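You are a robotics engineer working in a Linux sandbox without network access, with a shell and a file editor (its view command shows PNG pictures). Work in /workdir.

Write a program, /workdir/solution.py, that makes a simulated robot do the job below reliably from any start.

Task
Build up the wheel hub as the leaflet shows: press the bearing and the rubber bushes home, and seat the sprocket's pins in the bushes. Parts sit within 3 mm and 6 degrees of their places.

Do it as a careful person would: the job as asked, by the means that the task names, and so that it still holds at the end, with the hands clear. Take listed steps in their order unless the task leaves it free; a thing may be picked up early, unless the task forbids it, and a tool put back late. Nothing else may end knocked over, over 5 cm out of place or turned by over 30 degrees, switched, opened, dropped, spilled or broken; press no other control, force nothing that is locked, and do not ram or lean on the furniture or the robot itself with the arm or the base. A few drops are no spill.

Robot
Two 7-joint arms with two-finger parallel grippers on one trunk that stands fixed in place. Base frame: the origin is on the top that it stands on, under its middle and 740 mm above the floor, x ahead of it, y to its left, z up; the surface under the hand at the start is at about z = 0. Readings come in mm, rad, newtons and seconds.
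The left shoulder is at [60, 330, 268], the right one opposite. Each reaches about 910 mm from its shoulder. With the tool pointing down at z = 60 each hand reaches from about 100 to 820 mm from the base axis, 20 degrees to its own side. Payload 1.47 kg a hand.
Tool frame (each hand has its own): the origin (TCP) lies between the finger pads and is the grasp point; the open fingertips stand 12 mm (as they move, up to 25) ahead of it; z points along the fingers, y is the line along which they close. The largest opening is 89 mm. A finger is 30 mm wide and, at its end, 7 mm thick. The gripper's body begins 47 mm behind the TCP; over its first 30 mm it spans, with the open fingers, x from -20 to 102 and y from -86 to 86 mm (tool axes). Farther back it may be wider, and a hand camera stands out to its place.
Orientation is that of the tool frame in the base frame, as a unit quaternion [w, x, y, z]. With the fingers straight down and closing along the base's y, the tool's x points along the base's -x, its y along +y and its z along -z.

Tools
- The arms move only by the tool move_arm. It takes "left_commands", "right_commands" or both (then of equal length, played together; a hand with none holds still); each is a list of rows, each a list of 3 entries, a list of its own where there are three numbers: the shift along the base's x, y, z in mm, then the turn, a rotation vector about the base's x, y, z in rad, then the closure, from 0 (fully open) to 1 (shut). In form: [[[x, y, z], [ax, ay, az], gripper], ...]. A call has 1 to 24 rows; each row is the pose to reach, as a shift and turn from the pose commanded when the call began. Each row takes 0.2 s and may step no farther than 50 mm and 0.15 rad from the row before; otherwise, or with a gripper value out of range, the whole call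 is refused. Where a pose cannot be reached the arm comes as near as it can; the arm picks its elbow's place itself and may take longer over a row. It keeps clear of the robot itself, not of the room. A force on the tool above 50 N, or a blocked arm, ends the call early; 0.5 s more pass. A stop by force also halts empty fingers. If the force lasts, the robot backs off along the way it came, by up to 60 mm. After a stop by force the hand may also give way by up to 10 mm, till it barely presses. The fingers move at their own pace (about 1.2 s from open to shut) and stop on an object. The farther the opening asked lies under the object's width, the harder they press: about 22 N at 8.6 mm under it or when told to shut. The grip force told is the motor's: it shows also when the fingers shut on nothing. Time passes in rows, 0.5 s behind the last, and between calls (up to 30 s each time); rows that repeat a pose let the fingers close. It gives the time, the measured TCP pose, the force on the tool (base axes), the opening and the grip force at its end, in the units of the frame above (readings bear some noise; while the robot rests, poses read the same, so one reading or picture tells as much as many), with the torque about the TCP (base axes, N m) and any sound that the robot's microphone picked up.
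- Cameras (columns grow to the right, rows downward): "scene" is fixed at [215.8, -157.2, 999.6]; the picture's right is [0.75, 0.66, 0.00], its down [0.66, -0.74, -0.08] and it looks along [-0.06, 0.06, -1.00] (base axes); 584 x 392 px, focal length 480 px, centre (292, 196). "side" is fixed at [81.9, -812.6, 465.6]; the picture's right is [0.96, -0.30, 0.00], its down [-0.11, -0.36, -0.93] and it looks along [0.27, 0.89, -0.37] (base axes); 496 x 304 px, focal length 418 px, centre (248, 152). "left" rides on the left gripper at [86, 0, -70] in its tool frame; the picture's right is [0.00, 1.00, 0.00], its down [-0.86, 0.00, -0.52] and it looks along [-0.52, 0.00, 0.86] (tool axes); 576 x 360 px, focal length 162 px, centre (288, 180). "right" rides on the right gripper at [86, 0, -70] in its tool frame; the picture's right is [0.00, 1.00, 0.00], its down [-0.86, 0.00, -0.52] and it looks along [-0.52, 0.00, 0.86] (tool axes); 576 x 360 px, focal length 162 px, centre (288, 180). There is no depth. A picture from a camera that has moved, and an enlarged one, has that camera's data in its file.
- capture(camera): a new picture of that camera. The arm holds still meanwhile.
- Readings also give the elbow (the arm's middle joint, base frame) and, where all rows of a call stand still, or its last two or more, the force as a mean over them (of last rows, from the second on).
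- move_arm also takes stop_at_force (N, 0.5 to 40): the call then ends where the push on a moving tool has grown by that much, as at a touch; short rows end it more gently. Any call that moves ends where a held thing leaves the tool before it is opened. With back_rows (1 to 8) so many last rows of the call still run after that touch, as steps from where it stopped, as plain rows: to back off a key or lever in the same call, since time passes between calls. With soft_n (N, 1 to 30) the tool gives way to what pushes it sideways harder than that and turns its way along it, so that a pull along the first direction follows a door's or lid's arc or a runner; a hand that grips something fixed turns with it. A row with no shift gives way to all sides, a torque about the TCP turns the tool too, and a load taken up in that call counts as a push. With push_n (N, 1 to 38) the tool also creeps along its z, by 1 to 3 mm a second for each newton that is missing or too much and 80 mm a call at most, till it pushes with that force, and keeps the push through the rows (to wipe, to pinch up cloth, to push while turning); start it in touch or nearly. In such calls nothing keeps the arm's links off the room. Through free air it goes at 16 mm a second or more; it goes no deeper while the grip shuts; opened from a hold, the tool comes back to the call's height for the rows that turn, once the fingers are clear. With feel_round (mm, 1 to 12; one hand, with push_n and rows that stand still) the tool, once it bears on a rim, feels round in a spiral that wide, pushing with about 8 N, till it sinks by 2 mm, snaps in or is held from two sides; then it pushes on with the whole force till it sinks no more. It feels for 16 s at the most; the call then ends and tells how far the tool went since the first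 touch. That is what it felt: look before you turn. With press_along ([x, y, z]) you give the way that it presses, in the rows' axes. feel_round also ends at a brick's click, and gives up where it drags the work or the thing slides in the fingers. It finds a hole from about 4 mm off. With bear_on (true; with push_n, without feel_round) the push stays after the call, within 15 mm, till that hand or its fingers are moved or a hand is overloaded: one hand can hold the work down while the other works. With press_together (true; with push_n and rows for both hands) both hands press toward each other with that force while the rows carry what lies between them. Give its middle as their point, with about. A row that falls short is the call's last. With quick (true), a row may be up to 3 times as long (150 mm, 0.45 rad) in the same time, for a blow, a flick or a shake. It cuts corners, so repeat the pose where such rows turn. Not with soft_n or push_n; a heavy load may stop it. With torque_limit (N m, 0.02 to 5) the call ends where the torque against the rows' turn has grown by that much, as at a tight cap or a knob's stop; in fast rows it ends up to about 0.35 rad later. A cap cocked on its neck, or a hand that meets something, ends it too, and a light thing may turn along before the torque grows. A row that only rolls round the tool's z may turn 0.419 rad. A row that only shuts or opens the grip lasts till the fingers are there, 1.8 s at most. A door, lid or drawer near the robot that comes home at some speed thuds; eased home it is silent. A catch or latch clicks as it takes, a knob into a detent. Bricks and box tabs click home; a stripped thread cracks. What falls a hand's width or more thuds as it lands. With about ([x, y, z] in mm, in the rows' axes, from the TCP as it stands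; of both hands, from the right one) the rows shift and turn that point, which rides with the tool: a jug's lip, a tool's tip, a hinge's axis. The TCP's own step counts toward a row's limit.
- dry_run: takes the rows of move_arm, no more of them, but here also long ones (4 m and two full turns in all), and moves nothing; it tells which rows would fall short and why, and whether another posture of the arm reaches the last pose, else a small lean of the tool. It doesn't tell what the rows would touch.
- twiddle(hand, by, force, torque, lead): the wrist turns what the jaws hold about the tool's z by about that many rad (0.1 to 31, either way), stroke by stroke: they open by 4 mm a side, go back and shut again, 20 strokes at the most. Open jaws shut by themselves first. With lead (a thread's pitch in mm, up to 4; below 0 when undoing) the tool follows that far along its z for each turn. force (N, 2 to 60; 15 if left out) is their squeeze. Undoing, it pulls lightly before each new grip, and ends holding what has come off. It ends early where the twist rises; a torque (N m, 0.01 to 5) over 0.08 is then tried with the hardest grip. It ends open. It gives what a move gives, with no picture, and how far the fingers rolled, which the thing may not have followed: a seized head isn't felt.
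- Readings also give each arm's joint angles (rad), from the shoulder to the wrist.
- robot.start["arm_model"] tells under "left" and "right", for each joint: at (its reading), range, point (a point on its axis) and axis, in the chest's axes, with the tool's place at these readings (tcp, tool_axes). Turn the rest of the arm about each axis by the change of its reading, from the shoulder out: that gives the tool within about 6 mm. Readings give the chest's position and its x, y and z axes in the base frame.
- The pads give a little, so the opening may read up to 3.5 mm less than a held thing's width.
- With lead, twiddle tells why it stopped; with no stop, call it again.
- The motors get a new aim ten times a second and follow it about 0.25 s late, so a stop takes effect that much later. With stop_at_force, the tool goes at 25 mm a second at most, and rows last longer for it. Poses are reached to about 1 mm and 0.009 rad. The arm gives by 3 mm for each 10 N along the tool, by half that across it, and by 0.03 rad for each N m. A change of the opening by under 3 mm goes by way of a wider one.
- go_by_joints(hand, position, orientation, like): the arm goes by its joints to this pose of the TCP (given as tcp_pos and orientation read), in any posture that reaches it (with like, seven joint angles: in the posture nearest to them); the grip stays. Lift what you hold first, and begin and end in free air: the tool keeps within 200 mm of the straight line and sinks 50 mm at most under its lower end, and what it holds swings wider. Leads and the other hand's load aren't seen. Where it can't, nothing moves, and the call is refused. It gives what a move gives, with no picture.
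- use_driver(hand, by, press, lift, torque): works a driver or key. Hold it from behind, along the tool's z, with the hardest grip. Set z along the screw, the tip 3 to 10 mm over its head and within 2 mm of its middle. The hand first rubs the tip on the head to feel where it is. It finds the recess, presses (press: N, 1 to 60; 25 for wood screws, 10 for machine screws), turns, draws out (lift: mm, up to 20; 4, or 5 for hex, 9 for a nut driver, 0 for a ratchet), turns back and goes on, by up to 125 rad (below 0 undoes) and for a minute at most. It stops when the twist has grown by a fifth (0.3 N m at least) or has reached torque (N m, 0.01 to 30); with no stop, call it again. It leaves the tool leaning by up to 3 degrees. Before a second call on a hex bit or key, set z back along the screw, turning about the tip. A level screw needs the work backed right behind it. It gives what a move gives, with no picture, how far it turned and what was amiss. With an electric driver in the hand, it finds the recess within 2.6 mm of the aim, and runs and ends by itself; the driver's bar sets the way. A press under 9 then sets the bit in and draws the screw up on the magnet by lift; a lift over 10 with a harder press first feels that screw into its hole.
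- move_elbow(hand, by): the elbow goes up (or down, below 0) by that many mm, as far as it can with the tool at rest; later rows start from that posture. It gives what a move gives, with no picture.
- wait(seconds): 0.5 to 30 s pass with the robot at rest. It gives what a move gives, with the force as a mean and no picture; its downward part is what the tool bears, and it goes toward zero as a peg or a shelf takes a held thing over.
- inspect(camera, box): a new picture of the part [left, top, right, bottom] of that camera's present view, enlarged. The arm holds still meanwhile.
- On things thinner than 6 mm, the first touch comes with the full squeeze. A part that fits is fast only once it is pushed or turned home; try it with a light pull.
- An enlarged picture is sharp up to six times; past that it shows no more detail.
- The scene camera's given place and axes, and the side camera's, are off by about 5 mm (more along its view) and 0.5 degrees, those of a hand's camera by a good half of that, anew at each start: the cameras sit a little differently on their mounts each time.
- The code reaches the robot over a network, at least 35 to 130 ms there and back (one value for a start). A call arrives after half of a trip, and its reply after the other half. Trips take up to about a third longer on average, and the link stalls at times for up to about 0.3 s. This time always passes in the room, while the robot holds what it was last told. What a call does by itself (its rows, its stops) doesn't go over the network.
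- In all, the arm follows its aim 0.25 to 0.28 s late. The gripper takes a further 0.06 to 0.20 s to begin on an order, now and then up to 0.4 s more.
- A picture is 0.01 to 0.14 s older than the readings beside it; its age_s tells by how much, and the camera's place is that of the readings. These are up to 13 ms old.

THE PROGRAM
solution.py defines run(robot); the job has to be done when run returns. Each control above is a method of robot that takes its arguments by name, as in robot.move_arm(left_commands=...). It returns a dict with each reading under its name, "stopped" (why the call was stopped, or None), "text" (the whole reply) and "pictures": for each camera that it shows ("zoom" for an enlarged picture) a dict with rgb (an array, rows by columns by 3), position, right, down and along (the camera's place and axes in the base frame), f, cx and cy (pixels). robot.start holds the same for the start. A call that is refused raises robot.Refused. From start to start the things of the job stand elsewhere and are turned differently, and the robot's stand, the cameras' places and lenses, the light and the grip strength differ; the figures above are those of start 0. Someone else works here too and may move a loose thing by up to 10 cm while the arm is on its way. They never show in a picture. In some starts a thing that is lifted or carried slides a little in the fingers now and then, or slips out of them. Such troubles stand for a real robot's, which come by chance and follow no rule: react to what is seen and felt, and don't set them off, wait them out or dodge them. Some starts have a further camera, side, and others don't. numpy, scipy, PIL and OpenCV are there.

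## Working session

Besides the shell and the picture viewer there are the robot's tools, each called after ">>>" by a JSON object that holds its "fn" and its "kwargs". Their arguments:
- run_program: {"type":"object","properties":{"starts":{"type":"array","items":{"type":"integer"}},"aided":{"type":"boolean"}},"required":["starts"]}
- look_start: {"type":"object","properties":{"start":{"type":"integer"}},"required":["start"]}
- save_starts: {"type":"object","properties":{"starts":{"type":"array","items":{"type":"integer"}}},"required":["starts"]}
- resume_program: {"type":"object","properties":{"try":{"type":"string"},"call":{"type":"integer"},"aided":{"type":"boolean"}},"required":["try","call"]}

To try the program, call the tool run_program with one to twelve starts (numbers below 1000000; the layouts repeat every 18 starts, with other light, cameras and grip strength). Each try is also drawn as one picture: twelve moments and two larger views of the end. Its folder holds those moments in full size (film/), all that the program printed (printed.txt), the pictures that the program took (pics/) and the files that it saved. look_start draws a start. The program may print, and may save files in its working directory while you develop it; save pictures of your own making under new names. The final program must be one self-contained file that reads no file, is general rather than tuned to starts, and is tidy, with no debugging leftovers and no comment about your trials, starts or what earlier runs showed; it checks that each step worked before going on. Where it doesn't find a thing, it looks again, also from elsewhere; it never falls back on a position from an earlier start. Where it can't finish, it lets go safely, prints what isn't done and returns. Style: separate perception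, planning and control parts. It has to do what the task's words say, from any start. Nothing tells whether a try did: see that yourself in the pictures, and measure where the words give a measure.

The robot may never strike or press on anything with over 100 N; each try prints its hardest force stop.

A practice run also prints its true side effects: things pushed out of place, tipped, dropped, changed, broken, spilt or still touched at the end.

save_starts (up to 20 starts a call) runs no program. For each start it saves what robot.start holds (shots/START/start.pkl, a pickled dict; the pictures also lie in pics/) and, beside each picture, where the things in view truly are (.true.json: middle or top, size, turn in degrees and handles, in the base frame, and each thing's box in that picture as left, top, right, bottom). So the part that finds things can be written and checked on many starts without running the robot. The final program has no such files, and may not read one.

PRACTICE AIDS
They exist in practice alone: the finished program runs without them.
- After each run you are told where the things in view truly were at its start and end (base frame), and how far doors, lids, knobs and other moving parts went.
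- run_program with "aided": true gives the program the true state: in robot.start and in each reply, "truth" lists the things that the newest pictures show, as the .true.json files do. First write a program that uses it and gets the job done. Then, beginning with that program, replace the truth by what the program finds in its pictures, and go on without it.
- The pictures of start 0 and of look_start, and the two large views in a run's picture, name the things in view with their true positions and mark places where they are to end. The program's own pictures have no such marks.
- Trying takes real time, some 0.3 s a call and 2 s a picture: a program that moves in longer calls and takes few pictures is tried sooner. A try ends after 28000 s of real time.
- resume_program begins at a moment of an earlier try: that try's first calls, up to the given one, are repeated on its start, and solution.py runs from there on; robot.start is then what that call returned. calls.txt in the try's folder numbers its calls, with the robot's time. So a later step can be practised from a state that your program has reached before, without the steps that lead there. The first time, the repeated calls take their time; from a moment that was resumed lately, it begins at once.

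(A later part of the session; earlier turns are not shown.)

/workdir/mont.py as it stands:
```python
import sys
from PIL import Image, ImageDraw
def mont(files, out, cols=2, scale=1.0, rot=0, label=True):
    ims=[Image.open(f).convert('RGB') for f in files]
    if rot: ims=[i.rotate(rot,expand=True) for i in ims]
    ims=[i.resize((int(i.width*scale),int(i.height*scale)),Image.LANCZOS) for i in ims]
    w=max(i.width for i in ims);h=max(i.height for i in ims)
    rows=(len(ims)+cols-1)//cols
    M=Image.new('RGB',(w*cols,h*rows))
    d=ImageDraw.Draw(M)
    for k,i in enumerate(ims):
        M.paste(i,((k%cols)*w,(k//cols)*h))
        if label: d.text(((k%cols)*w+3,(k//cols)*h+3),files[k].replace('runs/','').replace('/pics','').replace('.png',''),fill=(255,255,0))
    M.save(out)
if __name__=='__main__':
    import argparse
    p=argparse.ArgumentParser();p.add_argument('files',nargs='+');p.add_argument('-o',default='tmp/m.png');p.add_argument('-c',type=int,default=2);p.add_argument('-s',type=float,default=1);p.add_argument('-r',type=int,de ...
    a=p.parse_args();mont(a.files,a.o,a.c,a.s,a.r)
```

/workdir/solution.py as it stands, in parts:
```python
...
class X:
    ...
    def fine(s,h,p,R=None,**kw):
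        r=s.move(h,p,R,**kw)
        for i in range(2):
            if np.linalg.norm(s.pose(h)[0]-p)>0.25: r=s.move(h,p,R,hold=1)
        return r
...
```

```bash
cd /workdir; cat > dev/xlib.py <<'EOF'
import numpy as np, pickle
from scipy.spatial.transform import Rotation as Rot
np.set_printoptions(precision=2, suppress=True, linewidth=200)
def down(psi, tilt=0.0):
    c,s=np.cos(np.radians(psi)),np.sin(np.radians(psi))
    R=np.array([[c,s,0],[s,-c,0],[0,0,-1.]])
    return R@Rot.from_euler('y',tilt,degrees=True).as_matrix()
def G(gap): return float(np.clip(1-gap/89.,0,1))
class X:
    def __init__(s,robot):
        s.r=robot; s.last=robot.start; s.g={h:(0. if robot.start[h+'_finger_gap']>85 else 1. if robot.start[h+'_grasp_force']>5 else G(robot.start[h+'_finger_gap'])) for h in('left','right')}; s.log=[]
        s.cmd={h:s.pose(h) for h in('left','right')}
    def pose(s,h):
        q=s.last[h+'_orientation']
        return np.array(s.last[h+'_tcp_pos'],float),Rot.from_quat([q[1],q[2],q[3],q[0]]).as_matrix()
    def upd(s,r):
        if 'left_tcp_pos' in r: s.last=r
        ex=[k for k in r if not k.startswith(('left','right','chest')) and k not in('t','text','stopped','truth','pictures')]
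        if ex or r['stopped']: print('   >>',r['stopped'],{k:r[k] for k in ex})
        return r
    def sync(s,h):
        s.upd(s.r.wait(seconds=0.5)); s.cmd[h]=s.pose(h)
    def move(s,h,p,R=None,step=40,g=None,spin=0,hold=2,**kw):
        if g is not None: s.g[h]=g
        p0,R0=s.cmd[h]; p=np.array(p,float); R=R0 if R is None else R
        d=p-p0; w=Rot.from_matrix(R@R0.T).as_rotvec()
        if spin and np.sign(w[2])!=spin and np.linalg.norm(w)>0.01: w=w*(1-2*np.pi/np.linalg.norm(w))
        n=int(max(1,np.ceil(np.linalg.norm(d)/step),np.ceil(np.linalg.norm(w)/.14)))
        s.cmd[h]=(p,R)
        while n>0:
            m=min(n,24-hold)
            rows=[[list(d*(i+1)/n),list(w*(i+1)/n),s.g[h]] for i in range(m)]
            if m==n: rows+=[rows[-1]]*hold
            r=s.upd(s.r.move_arm(**{h+'_commands':rows},**kw))
            if r['stopped'] or 'push_n' in kw: s.show(h,'   stop'); s.sync(h); break
            d=d*(1-m/n); w=w*(1-m/n); n-=m
        return r
    def rel(s,h,d,**kw): return s.move(h,s.cmd[h][0]+d,**kw)
    def grip(s,h,g):
        s.g[h]=g
        return s.upd(s.r.move_arm(**{h+'_commands':[[[0,0,0],[0,0,0],g]]*3}))
    def push(s,h,n,rows=5,**kw):
        r=s.upd(s.r.move_arm(**{h+'_commands':[[[0,0,0],[0,0,0],s.g[h]]]*rows},push_n=n,**kw)); s.show(h,'   push %g'%n); s.sync(h); s.show(h,'   after'); return r
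    def show(s,h,tag=''):
        p,R=s.pose(h); L=s.last
        print(tag,h[0],'t',L['t'],'p',p,'err',p-s.cmd[h][0],'tilt',np.degrees(R[:2,2]),'psi %.1f'%np.degrees(np.arctan2(R[1,0],R[0,0])),'F',L[h+'_contact_force'],'T',L[h+'_ft_torque'],'gap',L[h+'_finger_gap'],L[h+'_grasp_force'])
    def cam(s,name):
        if name in('left','right'):
            p,R=s.pose(name)
            return dict(position=p+R@[86,0,-70],right=R@[0,1,0],down=R@[-.856,0,-.517],along=R@[-.517,0,.856],f=161.9,cx=288,cy=180,size=(576,360))
        if name not in s.r.start['pictures']: s.r.start['pictures'][name]=s.r.capture(camera=name)['pictures'][name]
        c=dict(s.r.start['pictures'][name]); c['size']=c['rgb'].shape[1::-1]; return c
    def look(s,name,P,rad,tag=''):
        c=s.cam(name); v=np.array(P)-c['position']; z=v@c['along']
        u=c['cx']+c['f']*(v@c['right'])/z; w=c['cy']+c['f']*(v@c['down'])/z; r=c['f']*rad/z
        W,H=c['size']; ru=r*W/H
        box=[int(max(0,u-ru)),int(max(0,w-r)),int(min(W,u+ru)),int(min(H,w+r))]
        o=s.r.inspect(camera=name,box=box); s.truth=o.get('truth')
        s.log.append(dict(tag=tag,name=name,pic=o['pictures']['zoom'],pose=s.pose(name) if name in('left','right') else None,truth=o.get('truth'),gap=s.last.get(name+'_finger_gap')))
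        return o
    def snap(s,name,tag=''):
        o=s.r.capture(camera=name); s.truth=o.get('truth')
        s.log.append(dict(tag=tag,name=name,pic=o['pictures'][name],pose=s.pose(name) if name in('left','right') else None,truth=o.get('truth'),gap=s.last.get(name+'_finger_gap')))
        return o
    def tr(s,*names):
        print('   truth',[(t['name'],t['centre'],t['tilt'],t['foot_top_z']) for t in s.truth if t['name'] in names])
    def save(s): pickle.dump(s.log,open('log.pkl','wb'))
def thing(tr,name,near=None):
    c=[t for t in tr if t['name']==name]
    if near is not None: c.sort(key=lambda t:np.linalg.norm(np.array(t['centre'][:2])-near[:2]))
    return np.array(c[0]['centre']) if c else None
EOF
cat > dev/e2.py <<'EOF'
def run(robot):
    x=X(robot); tr=robot.start['truth']
    hub=np.array([279.1,-40.73,56]); yaw=np.radians(221.98)
    x.move('right',[300,-450,340]); x.show('right')
    h='left'
    x.move(h,[hub[0]+38,hub[1],120],down(270)); x.show(h,'over')
    for gap in (0,18,32,45):
        x.grip(h,G(gap))
        x.move(h,[hub[0]+38,hub[1],86]) if gap<30 else x.move(h,[hub[0],hub[1]+38,86])
        x.show(h,'pre')
        x.rel(h,[0,0,-12],step=1,stop_at_force=3); x.show(h,'touch gap %d'%gap)
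        x.rel(h,[0,0,10])
    def pick(P,psi,gap,z):
        x.move(h,[*x.cmd[h][0][:2],130]); x.move(h,[P[0],P[1],130],down(psi),g=G(gap+20))
        x.move(h,[P[0],P[1],z+45]); x.look(h,P,30,'part')
        x.move(h,[P[0],P[1],z]); x.show(h,'at'); x.grip(h,1); x.show(h,'grip')
        x.move(h,[P[0],P[1],130]); x.show(h,'lifted'); x.look(h,x.pose(h)[0]-[0,0,25],30,'held')
    # tube
    P=thing(tr,'spacer tube'); pick(P,290,18,34-12+24.5)
    x.move(h,[hub[0],hub[1],115],down(270)); x.look(h,hub,45,'above'); x.tr('spacer tube')
    x.move(h,[hub[0],hub[1],96]); x.show(h,'tube pre')
    x.move(h,[hub[0],hub[1],81.5],step=1,stop_at_force=3); x.show(h,'tube in'); x.look(h,hub,30,'in'); x.tr('spacer tube')
    x.grip(h,G(30)); x.move(h,[hub[0],hub[1],130]); x.look(h,hub,45,'after'); x.tr('spacer tube')
    # bearing
    P=thing(tr,'wheel bearing'); pick(P,270,32,10-6+24)
    x.move(h,[hub[0],hub[1],100],down(270)); x.look(h,hub,45,'above'); x.tr('wheel bearing')
    x.move(h,[hub[0],hub[1],87]); x.show(h,'pre')
    for i in range(8):
        x.rel(h,[0,0,-1]); x.show(h,'step')
    x.look(h,hub,30,'in'); x.tr('wheel bearing')
    x.grip(h,G(44)); x.move(h,[hub[0],hub[1],110]); x.look(h,hub,45,'after'); x.tr('wheel bearing')
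    x.grip(h,1); x.move(h,[hub[0],hub[1],92]); x.rel(h,[0,0,-14],step=1,stop_at_force=3); x.show(h,'touch')
    for n in (10,20,30,38): x.push(h,n)
    x.move(h,[hub[0],hub[1],120]); x.look(h,hub,45,'after'); x.tr('wheel bearing','wheel hub')
    # bush
    Q=hub+38*np.array([np.cos(yaw),np.sin(yaw),0])
    P=thing(tr,'rubber bush',np.array([245,66])); pick(P,270,22,22-11+24.5)
    x.move(h,[Q[0],Q[1],105],down(270)); x.look(h,Q,45,'above'); x.tr('rubber bush')
    x.move(h,[Q[0],Q[1],94]); x.show(h,'pre')
    for i in range(12):
        x.rel(h,[0,0,-1.2]); x.show(h,'step')
    x.look(h,Q,30,'in'); x.tr('rubber bush')
    x.grip(h,G(36)); x.move(h,[Q[0],Q[1],120]); x.look(h,Q,45,'after'); x.tr('rubber bush')
    x.grip(h,1); x.move(h,[Q[0],Q[1],104]); x.rel(h,[0,0,-22],step=1,stop_at_force=3); x.show(h,'touch')
    for n in (10,20,30,38): x.push(h,n)
    x.move(h,[Q[0],Q[1],120]); x.look(h,Q,45,'after'); x.tr('rubber bush','wheel hub')
    x.save()
EOF
cat dev/xlib.py dev/e2.py > solution.py
```

```text
(no output)
```

>>> {"fn": "run_program", "kwargs": {"starts": [0], "aided": true}}

```text
start 0: the program ran to its end; ended at 149 s after 117 calls; force stops 1, the hardest at 50 N; side effects: none; picture: runs/004_start0/film.png
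truly, at the start (base frame, mm): wheel hub middle [279.0, -41.0, 28.0], turned 176.0 degrees; spacer tube middle [108.0, -96.0, 17.0], turned -124.0 degrees; sprocket middle [313.0, -244.0, 21.0], turned 10.0 degrees; wheel bearing middle [271.0, 196.0, 5.0], turned 150.0 degrees; rubber bush middle [245.0, 66.0, 11.0], turned 102.0 degrees; rubber bush middle [162.0, 37.0, 11.0], turned 110.0 degrees; rubber bush middle [155.0, -25.0, 11.0], turned 102.0 degrees; rubber bush middle [101.0, 85.0, 11.0], turned -36.0 degrees; wheel hub leaflet middle [519.0, 25.0, 133.0], turned -84.0 degrees; rusty spring middle [415.0, 285.0, 59.0], turned -90.0 degrees; blue shroud middle [330.0, 285.0, 39.0], turned -90.0 degrees; new spring middle [385.0, 370.0, 59.0], turned -90.0 degrees; carburettor leaflet middle [464.0, -540.0, 133.0], turned -90.0 degrees; top eye middle [245.0, 300.0, 21.0], turned -90.0 degrees; brass float middle [235.0, -415.0, 18.0], turned -90.0 degrees; spring guide middle [310.0, 370.0, 9.0], turned -90.0 degrees
truly, at the end (base frame, mm): wheel hub middle [279.0, -42.0, 28.0], turned 176.0 degrees; spacer tube middle [280.0, -41.0, 29.0], turned -134.0 degrees; sprocket middle [313.0, -244.0, 21.0], turned 10.0 degrees; wheel bearing middle [279.0, -42.0, 51.0], turned 153.0 degrees; rubber bush middle [251.0, -67.0, 51.0], turned 109.0 degrees; rubber bush middle [162.0, 37.0, 11.0], turned 110.0 degrees; rubber bush middle [155.0, -25.0, 11.0], turned 102.0 degrees; rubber bush middle [101.0, 85.0, 11.0], turned -36.0 degrees; wheel hub leaflet middle [519.0, 25.0, 133.0], turned -84.0 degrees; carburettor leaflet middle [464.0, -540.0, 133.0], turned -90.0 degrees; brass float middle [235.0, -415.0, 18.0], turned -90.0 degrees; carburettor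 body middle [209.0, -540.0, 38.0], turned -90.0 degrees; blue shroud middle [330.0, 285.0, 39.0], turned -90.0 degrees; float chamber lid middle [150.0, -415.0, 17.0], turned -90.0 degrees; top eye middle [245.0, 300.0, 21.0], turned -90.0 degrees; rusty spring middle [415.0, 285.0, 59.0], turned -90.0 degrees
ine, as far along as the tool got {'heard': 'snap', 'stops so far': '1, the hardest at 50 N', 'stopped in row 20 (left hand)': "the force on the tool changed by as much as was asked; the commanded pose now lies on the row's line, as far along as the tool got"}
   stop l t 136.0 p [249.9 -65.7  87.3] err [-0.95  0.45  5.3 ] tilt [0.08 0.08] psi -89.8 F [-0.1, 0.4, -0.5] T [0.0, -0.01, 0.01] gap 0.0 17.5
   >> None {'stops so far': '1, the hardest at 50 N'}
touch l t 137.1 p [249.9 -65.9  87.6] err [0. 0. 0.] tilt [-0.    0.16] psi -89.8 F [0.3, 0.4, 0.7] T [-0.02, -0.02, 0.01] gap 0.0 18.0
   >> None {'stops so far': '1, the hardest at 50 N'}
   push 10 l t 138.6 p [250.5 -66.3  86.6] err [ 0.6 -0.4 -1. ] tilt [-0.    0.16] psi -89.8 F [-1.7, 4.4, 10.4] T [0.06, 0.01, -0.06] gap 0.0 15.6
   >> None {'stops so far': '1, the hardest at 50 N'}
   after l t 139.7 p [250.8 -66.4  86.6] err [0. 0. 0.] tilt [0.08 0.08] psi -89.8 F [-2.1, 3.3, 9.5] T [0.05, 0.07, 0.0] gap 0.0 15.8
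   >> None {'stops so far': '1, the hardest at 50 N'}
   push 20 l t 141.2 p [251.  -66.6  86.6] err [ 0.2 -0.2  0. ] tilt [0.08 0.08] psi -89.8 F [-3.0, 8.8, 19.0] T [0.2, 0.12, -0.01] gap 0.0 15.5
   >> None {'stops so far': '1, the hardest at 50 N'}
   after l t 142.3 p [251.  -66.7  86.6] err [0. 0. 0.] tilt [0.16 0.  ] psi -89.8 F [-2.0, 8.4, 19.3] T [0.12, 0.09, -0.07] gap 0.0 16.2
   >> None {'stops so far': '1, the hardest at 50 N'}
   push 30 l t 143.9 p [251.4 -67.6  86.3] err [ 0.4 -0.9 -0.3] tilt [0.24 0.08] psi -89.8 F [-4.3, 11.6, 29.4] T [0.35, 0.14, 0.03] gap 0.0 15.7
   >> None {'stops so far': '1, the hardest at 50 N'}
   after l t 144.9 p [251.7 -67.8  86.2] err [0. 0. 0.] tilt [0.24 0.08] psi -89.8 F [-3.9, 10.7, 28.3] T [0.4, 0.16, -0.01] gap 0.0 16.0
   >> None {'stops so far': '1, the hardest at 50 N'}
   push 38 l t 146.6 p [252.2 -68.3  86.5] err [ 0.5 -0.5  0.3] tilt [0.24 0.08] psi -89.8 F [-6.3, 14.3, 38.9] T [0.47, 0.26, -0.05] gap 0.0 16.1
   >> None {'stops so far': '1, the hardest at 50 N'}
   after l t 147.7 p [252.3 -68.3  86.5] err [0. 0. 0.] tilt [0.24 0.08] psi -89.8 F [-6.0, 14.4, 37.8] T [0.43, 0.23, -0.03] gap 0.0 16.3
   >> None {'stops so far': '1, the hardest at 50 N'}
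   truth [('wheel hub', [279.0, -42.0, 28.0], 0, [0.0, 56.0]), ('rubber bush', [251.0, -67.0, 51.0], 0, [40.0, 62.0]), ('rubber bush', [162.0, 37.0, 11.0], 0, [0.0, 22.0]), ('rubber bush', [155.0, -25.0, 11.0], 0, [0.0, 22.0]), ('rubber bush', [101.0, 85.0, 11.0], 0, [0.0, 22.0])]
```

```bash
cd /workdir; d=$(ls -d runs/* | tail -1); cat $d/printed.txt | cut -c1-230; python3 mont.py $d/pics/*_zoom.png -c 4 -s 0.75 -o tmp/a.png
```

```text
 r t 2.0 p [ 299.7 -449.6  338.5] err [-0.3  0.4 -1.5] tilt [0. 0.] psi 180.0 F [-0.2, 0.1, 0.6] T [-0.01, 0.0, -0.02] gap 88.7 0.1
over l t 5.3 p [316.3 -40.9 119.7] err [-0.8  -0.17 -0.3 ] tilt [0.08 0.08] psi -90.2 F [0.9, 0.1, 0.5] T [0.02, -0.01, -0.01] gap 88.9 0.1
pre l t 8.9 p [316.7 -41.6  86. ] err [-0.4  -0.87  0.  ] tilt [ 0.16 -0.  ] psi -90.2 F [-0.1, 0.1, 0.8] T [0.0, -0.02, -0.01] gap 0.2 14.3
   >> stopped in row 8 (left hand): the force on the tool changed by as much as was asked; the commanded pose now lies on the row's line, as far along as the tool got {'stopped in row 8 (left hand)': "the force on the tool changed
   stop l t 11.1 p [316.9 -41.5  80.2] err [-0.2  -0.77  6.2 ] tilt [0.08 0.08] psi -90.1 F [-0.2, -0.1, 0.5] T [0.0, 0.02, 0.01] gap 0.2 14.0
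touch gap 0 l t 12.2 p [316.9 -41.7  80.2] err [0. 0. 0.] tilt [ 0.16 -0.  ] psi -90.2 F [0.2, -0.3, 0.1] T [0.01, -0.03, 0.02] gap 0.2 15.0
pre l t 16.1 p [317.7 -39.5  85.3] err [ 0.6   1.23 -0.7 ] tilt [ 0.16 -0.  ] psi -90.2 F [0.0, -0.7, 1.0] T [0.02, -0.01, 0.03] gap 18.1 0.1
   >> stopped in row 7 (left hand): the force on the tool changed by as much as was asked; the commanded pose now lies on the row's line, as far along as the tool got {'stopped in row 7 (left hand)': "the force on the tool changed
   stop l t 17.9 p [317.6 -39.8  81.4] err [0.5  0.93 7.4 ] tilt [ 0.16 -0.  ] psi -90.2 F [0.1, 0.0, -0.4] T [0.0, -0.01, 0.01] gap 18.1 0.2
touch gap 18 l t 19.0 p [317.7 -39.9  81.4] err [0. 0. 0.] tilt [ 0.16 -0.  ] psi -90.2 F [0.4, -0.2, 0.8] T [-0.01, -0.05, 0.0] gap 18.1 0.0
pre l t 22.9 p [279.6  -2.1  86.2] err [0.5  0.63 0.2 ] tilt [ 0.16 -0.  ] psi -90.1 F [1.0, -0.2, 0.1] T [-0.03, 0.02, -0.01] gap 32.0 0.1
   >> stopped in row 8 (left hand): the force on the tool changed by as much as was asked; the commanded pose now lies on the row's line, as far along as the tool got {'stopped in row 8 (left hand)': "the force on the tool changed
   stop l t 25.1 p [279.   -2.8  81.1] err [-0.1  -0.07  7.1 ] tilt [ 0.16 -0.  ] psi -90.2 F [-0.4, 0.7, 1.1] T [0.0, -0.03, 0.03] gap 32.0 0.0
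touch gap 32 l t 26.1 p [278.9  -2.6  81.1] err [0. 0. 0.] tilt [ 0.16 -0.  ] psi -90.1 F [0.4, 0.2, 0.4] T [0.04, -0.02, 0.03] gap 32.0 0.0
pre l t 30.0 p [278.4  -2.4  85.8] err [-0.7   0.33 -0.2 ] tilt [ 0.16 -0.  ] psi -90.2 F [-0.4, 0.8, -0.2] T [0.0, 0.0, 0.0] gap 44.7 0.0
   >> stopped in row 8 (left hand): the force on the tool changed by as much as was asked; the commanded pose now lies on the row's line, as far along as the tool got {'stopped in row 8 (left hand)': "the force on the tool changed
   stop l t 32.2 p [278.9  -3.   79.5] err [-0.2  -0.27  5.5 ] tilt [ 0.16 -0.  ] psi -90.2 F [-0.3, 0.4, 0.7] T [0.0, -0.01, 0.01] gap 44.7 0.1
touch gap 45 l t 33.3 p [278.8  -3.   79.6] err [0. 0. 0.] tilt [ 0.16 -0.  ] psi -90.2 F [-1.3, -0.2, 0.5] T [0.04, 0.03, -0.01] gap 44.7 0.0
at l t 40.3 p [106.6 -97.8  45.5] err [-1.4 -1.8 -1. ] tilt [-0.25  0.04] psi -69.8 F [0.4, -0.1, 0.6] T [0.04, 0.0, 0.01] gap 38.1 0.0
grip l t 42.1 p [106.5 -97.8  46.8] err [-1.5 -1.8  0.3] tilt [-0.25  0.04] psi -69.8 F [1.1, -0.3, 0.3] T [-0.03, -0.03, -0.03] gap 17.6 21.6
lifted l t 43.7 p [106.3 -96.1 130.7] err [-1.7 -0.1  0.7] tilt [-0.19  0.13] psi -69.8 F [-0.9, 0.3, -0.9] T [-0.02, -0.03, 0.0] gap 17.6 22.0
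   truth [('spacer tube', [280.0, -37.0, 84.0], 0, [67.0, 101.0])]
tube pre l t 46.9 p [278.9 -39.4  94.2] err [-0.2   1.33 -1.8 ] tilt [-0.24  0.08] psi -89.7 F [0.3, 0.7, 0.1] T [0.0, 0.0, -0.03] gap 17.6 21.6
tube in l t 50.9 p [279.4 -40.9  81.6] err [ 0.3  -0.17  0.1 ] tilt [-0.24  0.08] psi -89.7 F [-0.1, 0.2, -0.5] T [-0.02, -0.01, -0.02] gap 16.7 21.2
   truth [('spacer tube', [279.0, -40.0, 52.0], 4, [34.0, 69.0])]
   truth [('spacer tube', [280.0, -41.0, 29.0], 0, [12.0, 46.0])]
at l t 60.0 p [271.6 197.5  26.9] err [ 0.6  1.5 -1.1] tilt [-0.24  0.08] psi -89.7 F [0.1, 0.4, 0.2] T [0.01, -0.02, 0.0] gap 51.8 0.0
grip l t 61.8 p [271.6 197.5  26.9] err [ 0.6  1.5 -1.1] tilt [-0.16 -0.  ] psi -89.7 F [0.0, -0.2, 0.7] T [0.0, -0.01, 0.03] gap 32.1 22.0
lifted l t 63.4 p [270.4 197.8 130.5] err [-0.6  1.8  0.5] tilt [-0.24  0.08] psi -89.7 F [-0.6, 0.2, 0.2] T [-0.03, 0.01, 0.0] gap 32.1 21.3
   truth [('wheel bearing', [279.0, -41.0, 78.0], 0, [73.0, 83.0])]
pre l t 66.8 p [279.  -39.5  86.6] err [-0.1   1.23 -0.4 ] tilt [-0.24  0.08] psi -89.7 F [-0.6, -0.7, -1.2] T [0.02, 0.01, 0.02] gap 32.1 21.8
step l t 68.0 p [279.1 -39.5  85.8] err [ 0.    1.23 -0.2 ] tilt [-0.24  0.08] psi -89.7 F [-0.4, 0.4, -0.7] T [0.0, 0.0, 0.0] gap 32.1 22.0
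step l t 69.1 p [279.9 -40.2  84.6] err [ 0.8   0.53 -0.4 ] tilt [-0.16 -0.  ] psi -89.7 F [-0.5, -0.6, -0.6] T [-0.01, -0.05, 0.04] gap 32.1 22.0
step l t 70.3 p [279.9 -40.1  84.5] err [0.8  0.63 0.5 ] tilt [-0.24  0.08] psi -89.7 F [-0.1, 0.4, -1.2] T [0.02, -0.01, -0.02] gap 32.1 22.2
step l t 71.5 p [279.6 -40.3  83.5] err [0.5  0.43 0.5 ] tilt [-0.24  0.08] psi -89.7 F [-0.8, -0.5, 0.2] T [0.0, 0.01, 0.02] gap 32.1 22.1
step l t 72.6 p [279.5 -40.2  82.3] err [0.4  0.53 0.3 ] tilt [-0.16 -0.  ] psi -89.7 F [0.7, -0.1, 0.1] T [0.01, 0.02, 0.02] gap 32.1 21.8
step l t 73.8 p [279.4 -40.1  82. ] err [0.3  0.63 1.  ] tilt [-0.16 -0.  ] psi -89.7 F [-0.8, 1.0, 2.5] T [-0.05, -0.02, 0.01] gap 32.1 21.8
step l t 75.0 p [279.5 -40.1  80.8] err [0.4  0.63 0.8 ] tilt [-0.24  0.08] psi -89.5 F [0.0, 2.5, 3.3] T [-0.01, -0.01, 0.0] gap 32.1 21.6
step l t 76.1 p [279.4 -40.1  80.7] err [0.3  0.63 1.7 ] tilt [-0.16 -0.  ] psi -89.7 F [-1.3, 2.1, 5.1] T [-0.01, -0.06, 0.0] gap 32.1 21.7
   truth [('wheel bearing', [279.0, -42.0, 59.0], 4, [53.0, 66.0])]
   truth [('wheel bearing', [279.0, -42.0, 52.0], 0, [47.0, 57.0])]
   >> stopped in row 13 (left hand): the force on the tool changed by as much as was asked; the commanded pose now lies on the row's line, as far along as the tool got {'stopped in row 13 (left hand)': "the force on the tool chang
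   stop l t 85.7 p [279.6 -40.9  81.7] err [ 0.5  -0.17  3.7 ] tilt [-0.24  0.08] psi -89.7 F [-0.2, 0.6, 1.1] T [-0.01, 0.02, 0.0] gap 0.2 18.3
touch l t 86.7 p [279.6 -41.   81.7] err [0. 0. 0.] tilt [-0.16 -0.  ] psi -89.7 F [-0.4, -1.2, 0.8] T [0.03, -0.02, 0.0] gap 0.2 18.3
   >> None {'heard': 'snap'}
   push 10 l t 88.3 p [279.9 -41.4  80.5] err [ 0.3 -0.4 -1.2] tilt [-0.16 -0.  ] psi -89.6 F [-1.2, 2.6, 11.1] T [0.07, 0.05, 0.0] gap 0.2 16.1
   after l t 89.3 p [279.9 -41.4  80.5] err [0. 0. 0.] tilt [-0.16 -0.  ] psi -89.6 F [-2.0, 2.8, 11.1] T [0.1, 0.03, 0.02] gap 0.2 16.4
   push 20 l t 90.9 p [279.9 -41.5  80.5] err [ 0.  -0.1  0. ] tilt [-0.16 -0.  ] psi -89.6 F [-3.7, 7.3, 20.2] T [0.21, 0.11, 0.03] gap 0.2 16.0
   after l t 91.9 p [279.9 -41.5  80.5] err [0. 0. 0.] tilt [-0.16 -0.  ] psi -89.6 F [-4.0, 7.3, 19.6] T [0.21, 0.06, -0.01] gap 0.2 15.4
   push 30 l t 93.5 p [279.9 -41.5  80.5] err [0. 0. 0.] tilt [-0.08  0.08] psi -89.6 F [-5.9, 11.8, 28.8] T [0.26, 0.15, 0.04] gap 0.2 16.1
   after l t 94.5 p [280.  -41.5  80.5] err [0. 0. 0.] tilt [-0.08  0.08] psi -89.6 F [-6.3, 12.0, 29.5] T [0.25, 0.11, 0.02] gap 0.2 15.7
   push 38 l t 96.1 p [280.  -41.5  80.5] err [0. 0. 0.] tilt [-0.08  0.08] psi -89.6 F [-8.5, 15.3, 38.8] T [0.37, 0.21, 0.02] gap 0.2 15.8
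   after l t 97.1 p [280.  -41.5  80.5] err [0. 0. 0.] tilt [-0.08  0.08] psi -89.6 F [-9.3, 14.6, 38.0] T [0.31, 0.23, 0.04] gap 0.2 16.5
   truth [('wheel hub', [279.0, -42.0, 28.0], 0, [0.0, 56.0]), ('wheel bearing', [279.0, -42.0, 51.0], 0, [46.0, 56.0])]
   >> stopped in row 4 (left hand): the force on the tool passed its limit at 50 N (the readings are from after the stop); the commanded pose is now the measured one {'stops so far': '1, the hardest at 50 N', 'stopped in row 4 (le
   stop l t 103.7 p [244.5  65.1  24.6] err [ -0.5  -0.9 -10.9] tilt [-0.24  0.08] psi -90.0 F [1.6, -0.9, 0.7] T [0.07, 0.05, -0.02] gap 36.0 2.5
   >> None {'stops so far': '1, the hardest at 50 N'}
at l t 104.8 p [244.4  65.3  24.1] err [0. 0. 0.] tilt [-0.32  0.32] psi -90.0 F [-1.0, 0.3, 1.7] T [-0.03, -0.03, 0.0] gap 42.0 0.0
   >> None {'stops so far': '1, the hardest at 50 N'}
grip l t 106.5 p [245.3  65.2  25.2] err [ 0.9 -0.1  1.1] tilt [-0.    0.16] psi -89.8 F [1.5, -0.1, 4.7] T [-0.01, -0.05, 0.01] gap 21.5 21.9
   >> None {'stops so far': '1, the hardest at 50 N'}
lifted l t 108.1 p [247.2  66.2 130. ] err [2.2 0.2 0. ] tilt [-0.16  0.32] psi -89.9 F [-0.5, 0.3, 0.1] T [-0.02, 0.03, -0.02] gap 21.5 22.6
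   >> None {'stops so far': '1, the hardest at 50 N'}
   truth [('rubber bush', [249.0, -64.0, 90.0], 0, [79.0, 101.0]), ('rubber bush', [162.0, 37.0, 11.0], 0, [0.0, 22.0]), ('rubber bush', [155.0, -25.0, 11.0], 0, [0.0, 22.0]), ('rubber bush', [101.0, 85.0, 11.0], 0, [0.0, 22.0])]
   >> None {'stops so far': '1, the hardest at 50 N'}
pre l t 111.2 p [249.2 -65.8  92.8] err [-1.65  0.35 -1.2 ] tilt [-0.    0.16] psi -89.8 F [0.3, 0.9, 0.1] T [0.04, 0.02, -0.01] gap 21.5 22.1
   >> None {'stops so far': '1, the hardest at 50 N'}
step l t 112.3 p [249.8 -66.   92.7] err [-1.05  0.15 -0.1 ] tilt [-0.    0.16] psi -89.8 F [0.1, 0.0, -0.3] T [0.0, -0.01, -0.02] gap 21.5 22.1
   >> None {'stops so far': '1, the hardest at 50 N'}
step l t 113.5 p [249.7 -66.2  91.8] err [-1.15 -0.05  0.2 ] tilt [-0.    0.16] psi -89.8 F [0.0, -0.6, 0.8] T [-0.01, 0.0, -0.03] gap 21.5 21.8
   >> None {'stops so far': '1, the hardest at 50 N'}
step l t 114.6 p [249.9 -66.5  90.4] err [-0.95 -0.35  0.  ] tilt [-0.    0.16] psi -89.8 F [-0.2, -0.1, -0.4] T [-0.02, 0.0, -0.01] gap 21.5 21.9
   >> None {'stops so far': '1, the hardest at 50 N'}
step l t 115.8 p [249.9 -66.7  89.4] err [-0.95 -0.55  0.2 ] tilt [-0.    0.16] psi -89.8 F [0.2, 0.1, -0.7] T [-0.02, 0.02, 0.03] gap 21.5 21.9
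   >> None {'stops so far': '1, the hardest at 50 N'}
step l t 117.0 p [250.5 -65.8  88.3] err [-0.35  0.35  0.3 ] tilt [-0.    0.16] psi -89.8 F [0.7, -0.1, -0.1] T [-0.01, 0.0, 0.0] gap 21.5 21.7
   >> None {'stops so far': '1, the hardest at 50 N'}
step l t 118.1 p [250.6 -65.8  87.3] err [-0.25  0.35  0.5 ] tilt [-0.    0.16] psi -89.8 F [-0.5, 0.8, -0.6] T [0.03, 0.01, 0.02] gap 21.5 22.3
   >> None {'stops so far': '1, the hardest at 50 N'}
step l t 119.3 p [250.6 -65.6  86.3] err [-0.25  0.55  0.7 ] tilt [-0.    0.16] psi -89.8 F [0.3, -0.2, -0.6] T [0.01, -0.01, -0.01] gap 21.5 22.2
   >> None {'stops so far': '1, the hardest at 50 N'}
step l t 120.5 p [250.8 -66.1  83.9] err [-0.05  0.05 -0.5 ] tilt [-0.    0.16] psi -89.8 F [1.1, -0.4, -0.6] T [-0.01, -0.02, 0.03] gap 21.5 21.7
   >> None {'stops so far': '1, the hardest at 50 N'}
step l t 121.6 p [250.7 -65.8  82.9] err [-0.15  0.35 -0.3 ] tilt [-0.    0.16] psi -89.8 F [0.5, 0.3, -0.1] T [-0.01, -0.01, 0.0] gap 21.5 21.6
   >> None {'stops so far': '1, the hardest at 50 N'}
step l t 122.8 p [250.8 -66.4  81.5] err [-0.05 -0.25 -0.5 ] tilt [-0.    0.16] psi -89.8 F [0.2, 0.3, -0.2] T [0.02, 0.0, -0.02] gap 21.5 22.4
   >> None {'stops so far': '1, the hardest at 50 N'}
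step l t 123.9 p [251.4 -65.8  81.2] err [0.55 0.35 0.4 ] tilt [ 0. -0.] psi -89.8 F [-0.8, -0.4, 3.2] T [0.01, 0.03, 0.0] gap 21.5 22.1
   >> None {'stops so far': '1, the hardest at 50 N'}
step l t 125.1 p [251.4 -65.8  81.2] err [0.55 0.35 1.6 ] tilt [0.16 0.  ] psi -89.8 F [1.4, 0.0, 3.3] T [0.02, 0.05, 0.01] gap 21.5 21.5
   truth [('rubber bush', [251.0, -65.0, 67.0], 0, [56.0, 78.0]), ('rubber bush', [162.0, 37.0, 11.0], 0, [0.0, 22.0]), ('rubber bush', [155.0, -25.0, 11.0], 0, [0.0, 22.0]), ('rubber bush', [101.0, 85.0, 11.0], 0, [0.0, 22.0])]
   >> None {'stops so far': '1, the hardest at 50 N'}
   >> None {'stops so far': '1, the hardest at 50 N'}
   truth [('rubber bush', [251.0, -69.0, 61.0], 28, [45.0, 78.0]), ('rubber bush', [162.0, 37.0, 11.0], 0, [0.0, 22.0]), ('rubber bush', [155.0, -25.0, 11.0], 0, [0.0, 22.0]), ('rubber bush', [101.0, 85.0, 11.0], 0, [0.0, 22.0])]
   >> None {'stops so far': '1, the hardest at 50 N'}
   >> None {'stops so far': '1, the hardest at 50 N'}
   >> stopped in row 20 (left hand): the force on the tool changed by as much as was asked; the commanded pose now lies on the row's line, as far along as the tool got {'heard': 'snap', 'stops so far': '1, the hardest at 50 N', 's
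   stop l t 136.0 p [249.9 -65.7  87.3] err [-0.95  0.45  5.3 ] tilt [0.08 0.08] psi -89.8 F [-0.1, 0.4, -0.5] T [0.0, -0.01, 0.01] gap 0.0 17.5
   >> None {'stops so far': '1, the hardest at 50 N'}
touch l t 137.1 p [249.9 -65.9  87.6] err [0. 0. 0.] tilt [-0.    0.16] psi -89.8 F [0.3, 0.4, 0.7] T [-0.02, -0.02, 0.01] gap 0.0 18.0
   >> None {'stops so far': '1, the hardest at 50 N'}
   push 10 l t 138.6 p [250.5 -66.3  86.6] err [ 0.6 -0.4 -1. ] tilt [-0.    0.16] psi -89.8 F [-1.7, 4.4, 10.4] T [0.06, 0.01, -0.06] gap 0.0 15.6
   >> None {'stops so far': '1, the hardest at 50 N'}
   after l t 139.7 p [250.8 -66.4  86.6] err [0. 0. 0.] tilt [0.08 0.08] psi -89.8 F [-2.1, 3.3, 9.5] T [0.05, 0.07, 0.0] gap 0.0 15.8
   >> None {'stops so far': '1, the hardest at 50 N'}
   push 20 l t 141.2 p [251.  -66.6  86.6] err [ 0.2 -0.2  0. ] tilt [0.08 0.08] psi -89.8 F [-3.0, 8.8, 19.0] T [0.2, 0.12, -0.01] gap 0.0 15.5
   >> None {'stops so far': '1, the hardest at 50 N'}
   after l t 142.3 p [251.  -66.7  86.6] err [0. 0. 0.] tilt [0.16 0.  ] psi -89.8 F [-2.0, 8.4, 19.3] T [0.12, 0.09, -0.07] gap 0.0 16.2
   >> None {'stops so far': '1, the hardest at 50 N'}
   push 30 l t 143.9 p [251.4 -67.6  86.3] err [ 0.4 -0.9 -0.3] tilt [0.24 0.08] psi -89.8 F [-4.3, 11.6, 29.4] T [0.35, 0.14, 0.03] gap 0.0 15.7
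   >> None {'stops so far': '1, the hardest at 50 N'}
   after l t 144.9 p [251.7 -67.8  86.2] err [0. 0. 0.] tilt [0.24 0.08] psi -89.8 F [-3.9, 10.7, 28.3] T [0.4, 0.16, -0.01] gap 0.0 16.0
   >> None {'stops so far': '1, the hardest at 50 N'}
   push 38 l t 146.6 p [252.2 -68.3  86.5] err [ 0.5 -0.5  0.3] tilt [0.24 0.08] psi -89.8 F [-6.3, 14.3, 38.9] T [0.47, 0.26, -0.05] gap 0.0 16.1
   >> None {'stops so far': '1, the hardest at 50 N'}
   after l t 147.7 p [252.3 -68.3  86.5] err [0. 0. 0.] tilt [0.24 0.08] psi -89.8 F [-6.0, 14.4, 37.8] T [0.43, 0.23, -0.03] gap 0.0 16.3
   >> None {'stops so far': '1, the hardest at 50 N'}
   truth [('wheel hub', [279.0, -42.0, 28.0], 0, [0.0, 56.0]), ('rubber bush', [251.0, -67.0, 51.0], 0, [40.0, 62.0]), ('rubber bush', [162.0, 37.0, 11.0], 0, [0.0, 22.0]), ('rubber bush', [155.0, -25.0, 11.0], 0, [0.0, 22.0]), ('
```

View /workdir/tmp/a.png

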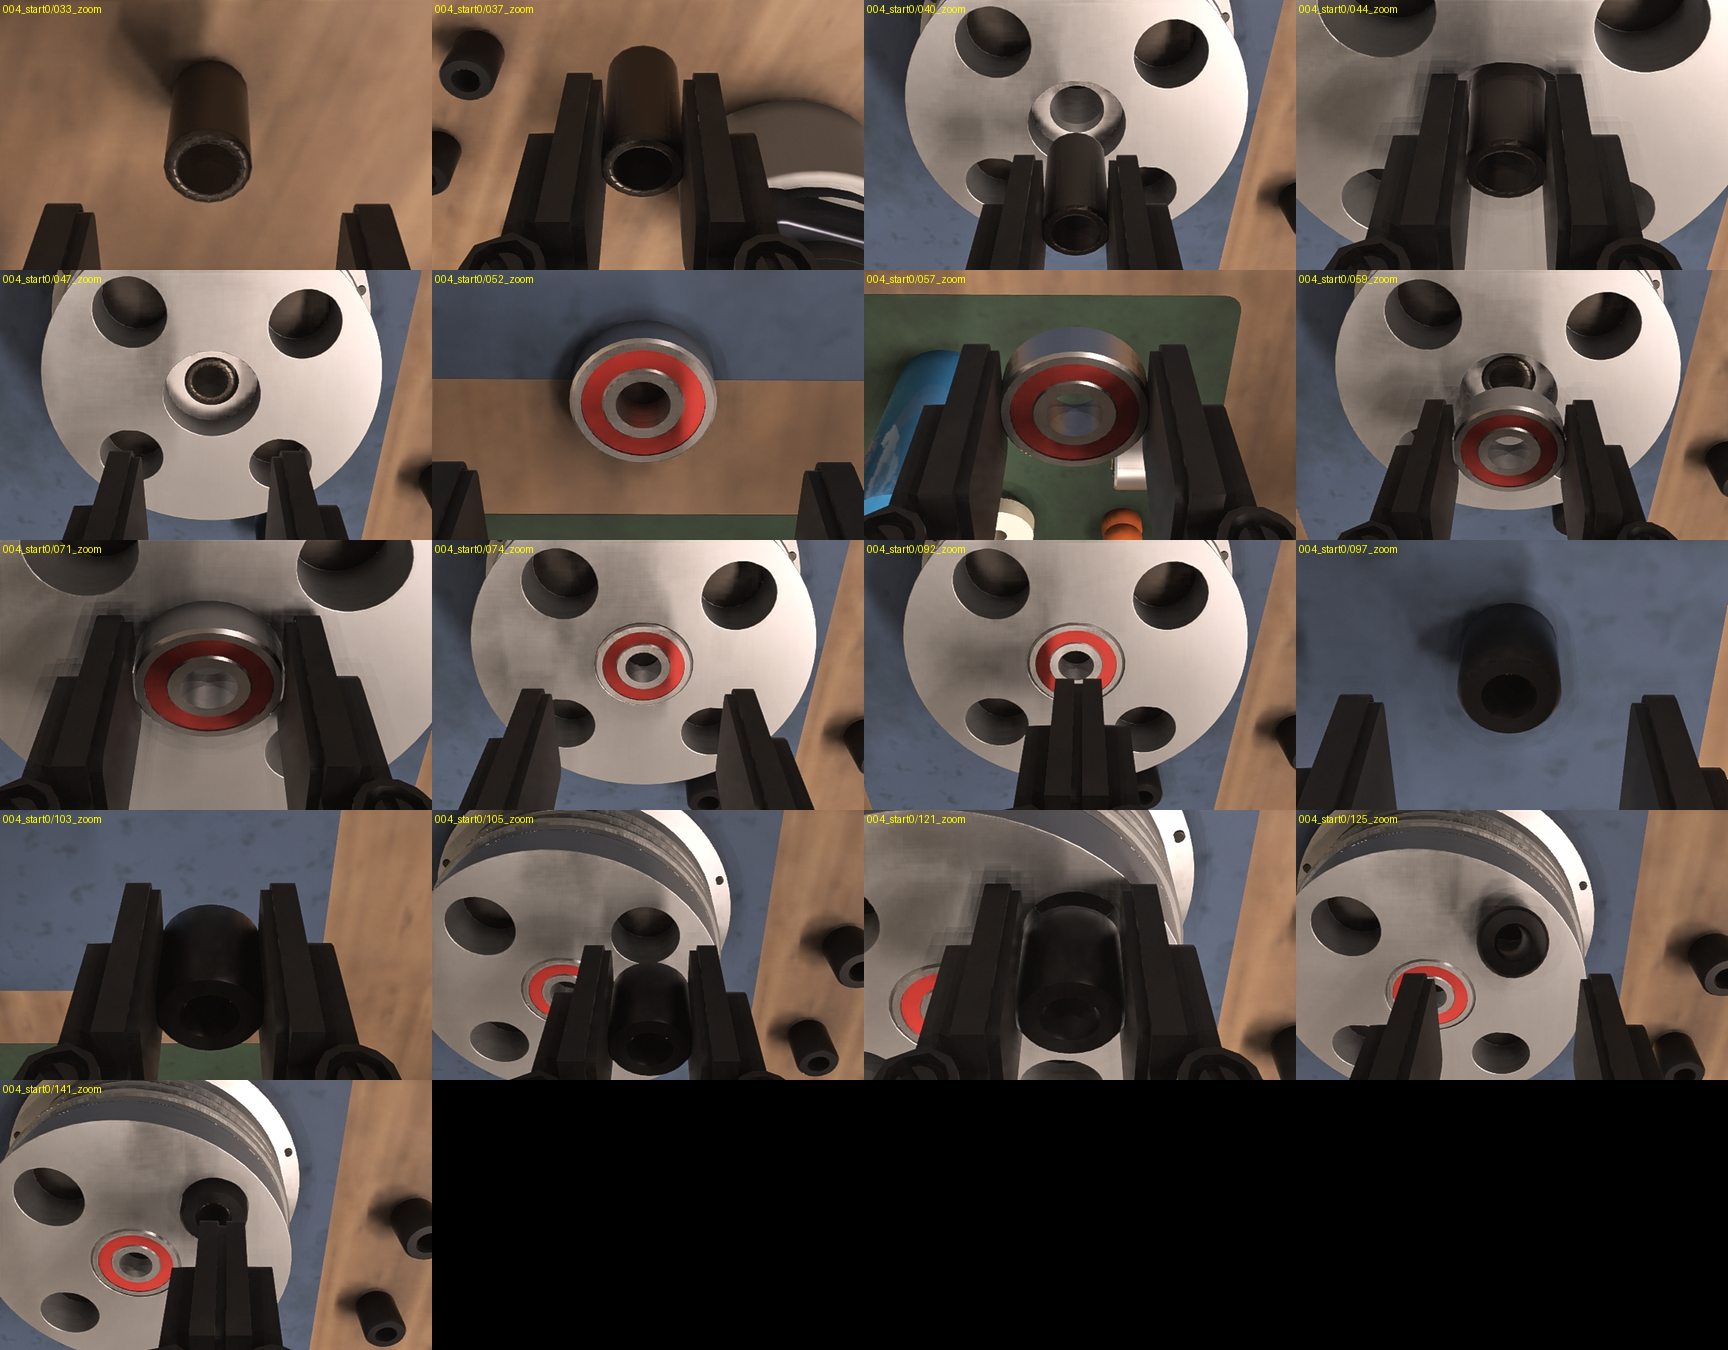

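```bash
cd /workdir; python3 - <<'EOF'
s=open('dev/xlib.py').read()
s=s.replace("p0,R0=s.cmd[h]; p=np.array(p,float); R=R0 if R is None else R","p0,R0=s.pose(h); p=np.array(p,float); R=s.cmd[h][1] if R is None else R")
s=s.replace("""        if ex or r['stopped']: print('   >>',r['stopped'],{k:r[k] for k in ex})""","""        ex=[k for k in ex if not k.startswith('stop')]
        if ex or r['stopped']: print('   >>',str(r['stopped'])[:60],{k:r[k] for k in ex})""")
s=s.replace("    def rel(s","""    def fine(s,h,p,R=None,tol=.3,**kw):
        s.move(h,p,R,**kw)
        for i in range(5):
            e=s.pose(h)[0]-p
            if np.linalg.norm(e[:2])<tol and abs(e[2])<.8: break
            s.move(h,p,R,hold=1)
        print('   fine',i,s.pose(h)[0]-p)
    def rel(s""")
s=s.replace("s.show(h,'   stop'); s.sync(h); break","s.show(h,'   stop'); break").replace("s.show(h,'   push %g'%n); s.sync(h); s.show(h,'   after'); return r","s.show(h,'   push %g'%n); return r")
s=s.replace("return s.move(h,s.cmd[h][0]+d,**kw)","return s.move(h,np.r_[s.cmd[h][0][:2],s.pose(h)[0][2]]+d,**kw)")
s=s.replace("""'err',p-s.cmd[h][0],'tilt',np.degrees(R[:2,2]),'psi %.1f'%np.degrees(np.arctan2(R[1,0],R[0,0])),""","").replace("""'T',L[h+'_ft_torque'],""","")
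s=s.replace("for t in s.truth if t['name'] in names])","for t in s.truth if t['name'] in names and t['centre'][2]>25])")
open('dev/xlib.py','w').write(s)
EOF
cat > dev/e3.py <<'EOF'
def run(robot):
    x=X(robot); h='left'
    hub=np.array([279.3,-41.7,56]); yaw=np.radians(221.98)
    def pick(P,psi,gap,z):
        x.move(h,[*x.pose(h)[0][:2],130]); x.move(h,[P[0],P[1],130],down(psi),g=G(gap+20))
        x.move(h,[P[0],P[1],z+45]); x.look(h,P,30 if gap<30 else 70,'part')
        x.fine(h,[P[0],P[1],z]); x.grip(h,1); x.show(h,'grip')
        x.move(h,[P[0],P[1],130]); x.look(h,x.pose(h)[0]-[0,0,25],30 if gap<30 else 70,'held')
    for k,P in enumerate([[162,37,11],[155,-25,11],[101,85,11]]):
        a=yaw+(k+1)*np.pi/2; psi=[270+42,270+42,270+42+0][k]
        Q=hub+38*np.array([np.cos(a),np.sin(a),0])+[[0,0,0],[1.0,0,0],[0,-1.6,0]][k]
        pick(P,psi if k<2 else 360,22,22-11+24.8)
        x.move(h,[Q[0],Q[1],105],down(psi))
        x.fine(h,[Q[0],Q[1],95]); 
        x.move(h,[Q[0],Q[1],82],step=1,stop_at_force=4); x.show(h,'in')
        x.look(h,Q,30,'in'); x.tr('rubber bush')
        x.grip(h,G(32)); x.move(h,[Q[0],Q[1],120]); x.look(h,Q,45,'after'); x.tr('rubber bush')
        x.grip(h,1); x.move(h,[Q[0],Q[1],96]); x.rel(h,[0,0,-12],step=1,stop_at_force=2); x.show(h,'touch')
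        for n in (3,6,10,15): x.push(h,n)
        x.move(h,[Q[0],Q[1],120]); x.look(h,Q,45,'after'); x.tr('rubber bush','wheel hub')
    x.move(h,[hub[0],hub[1],140],down(270),g=0); x.look(h,hub,60,'hub')
    x.move(h,[313,-244,140],down(270)); x.look(h,[313,-244,20],70,'spr')
    x.move(h,[313,-244,110],down(200)); x.look(h,[313,-244,20],70,'spr')
    x.move(h,[313,-244,110],down(330)); x.look(h,[313,-244,20],70,'spr')
    x.move(h,[313,-244,140],down(270),g=G(65)); x.fine(h,[313,-244,52]);x.grip(h,1); x.show(h,'grip')
    x.move(h,[313,-244,130]); x.show(h,'lifted'); x.look(h,[313,-244,100],70,'held'); x.tr('sprocket')
    x.look('side',[313,-244,100],60,'side');  x.look('side',hub,60,'side')
    x.save()
EOF
cat dev/xlib.py dev/e3.py > solution.py; tail -3 runs/004_start0/calls.txt; grep -n inspect runs/004_start0/calls.txt | tail -3
```

```text
115 147.7 s wait
116 148.9 s move_arm
117 148.9 s inspect
100:100 125.2 s inspect
103:103 128.6 s inspect
117:117 148.9 s inspect
```

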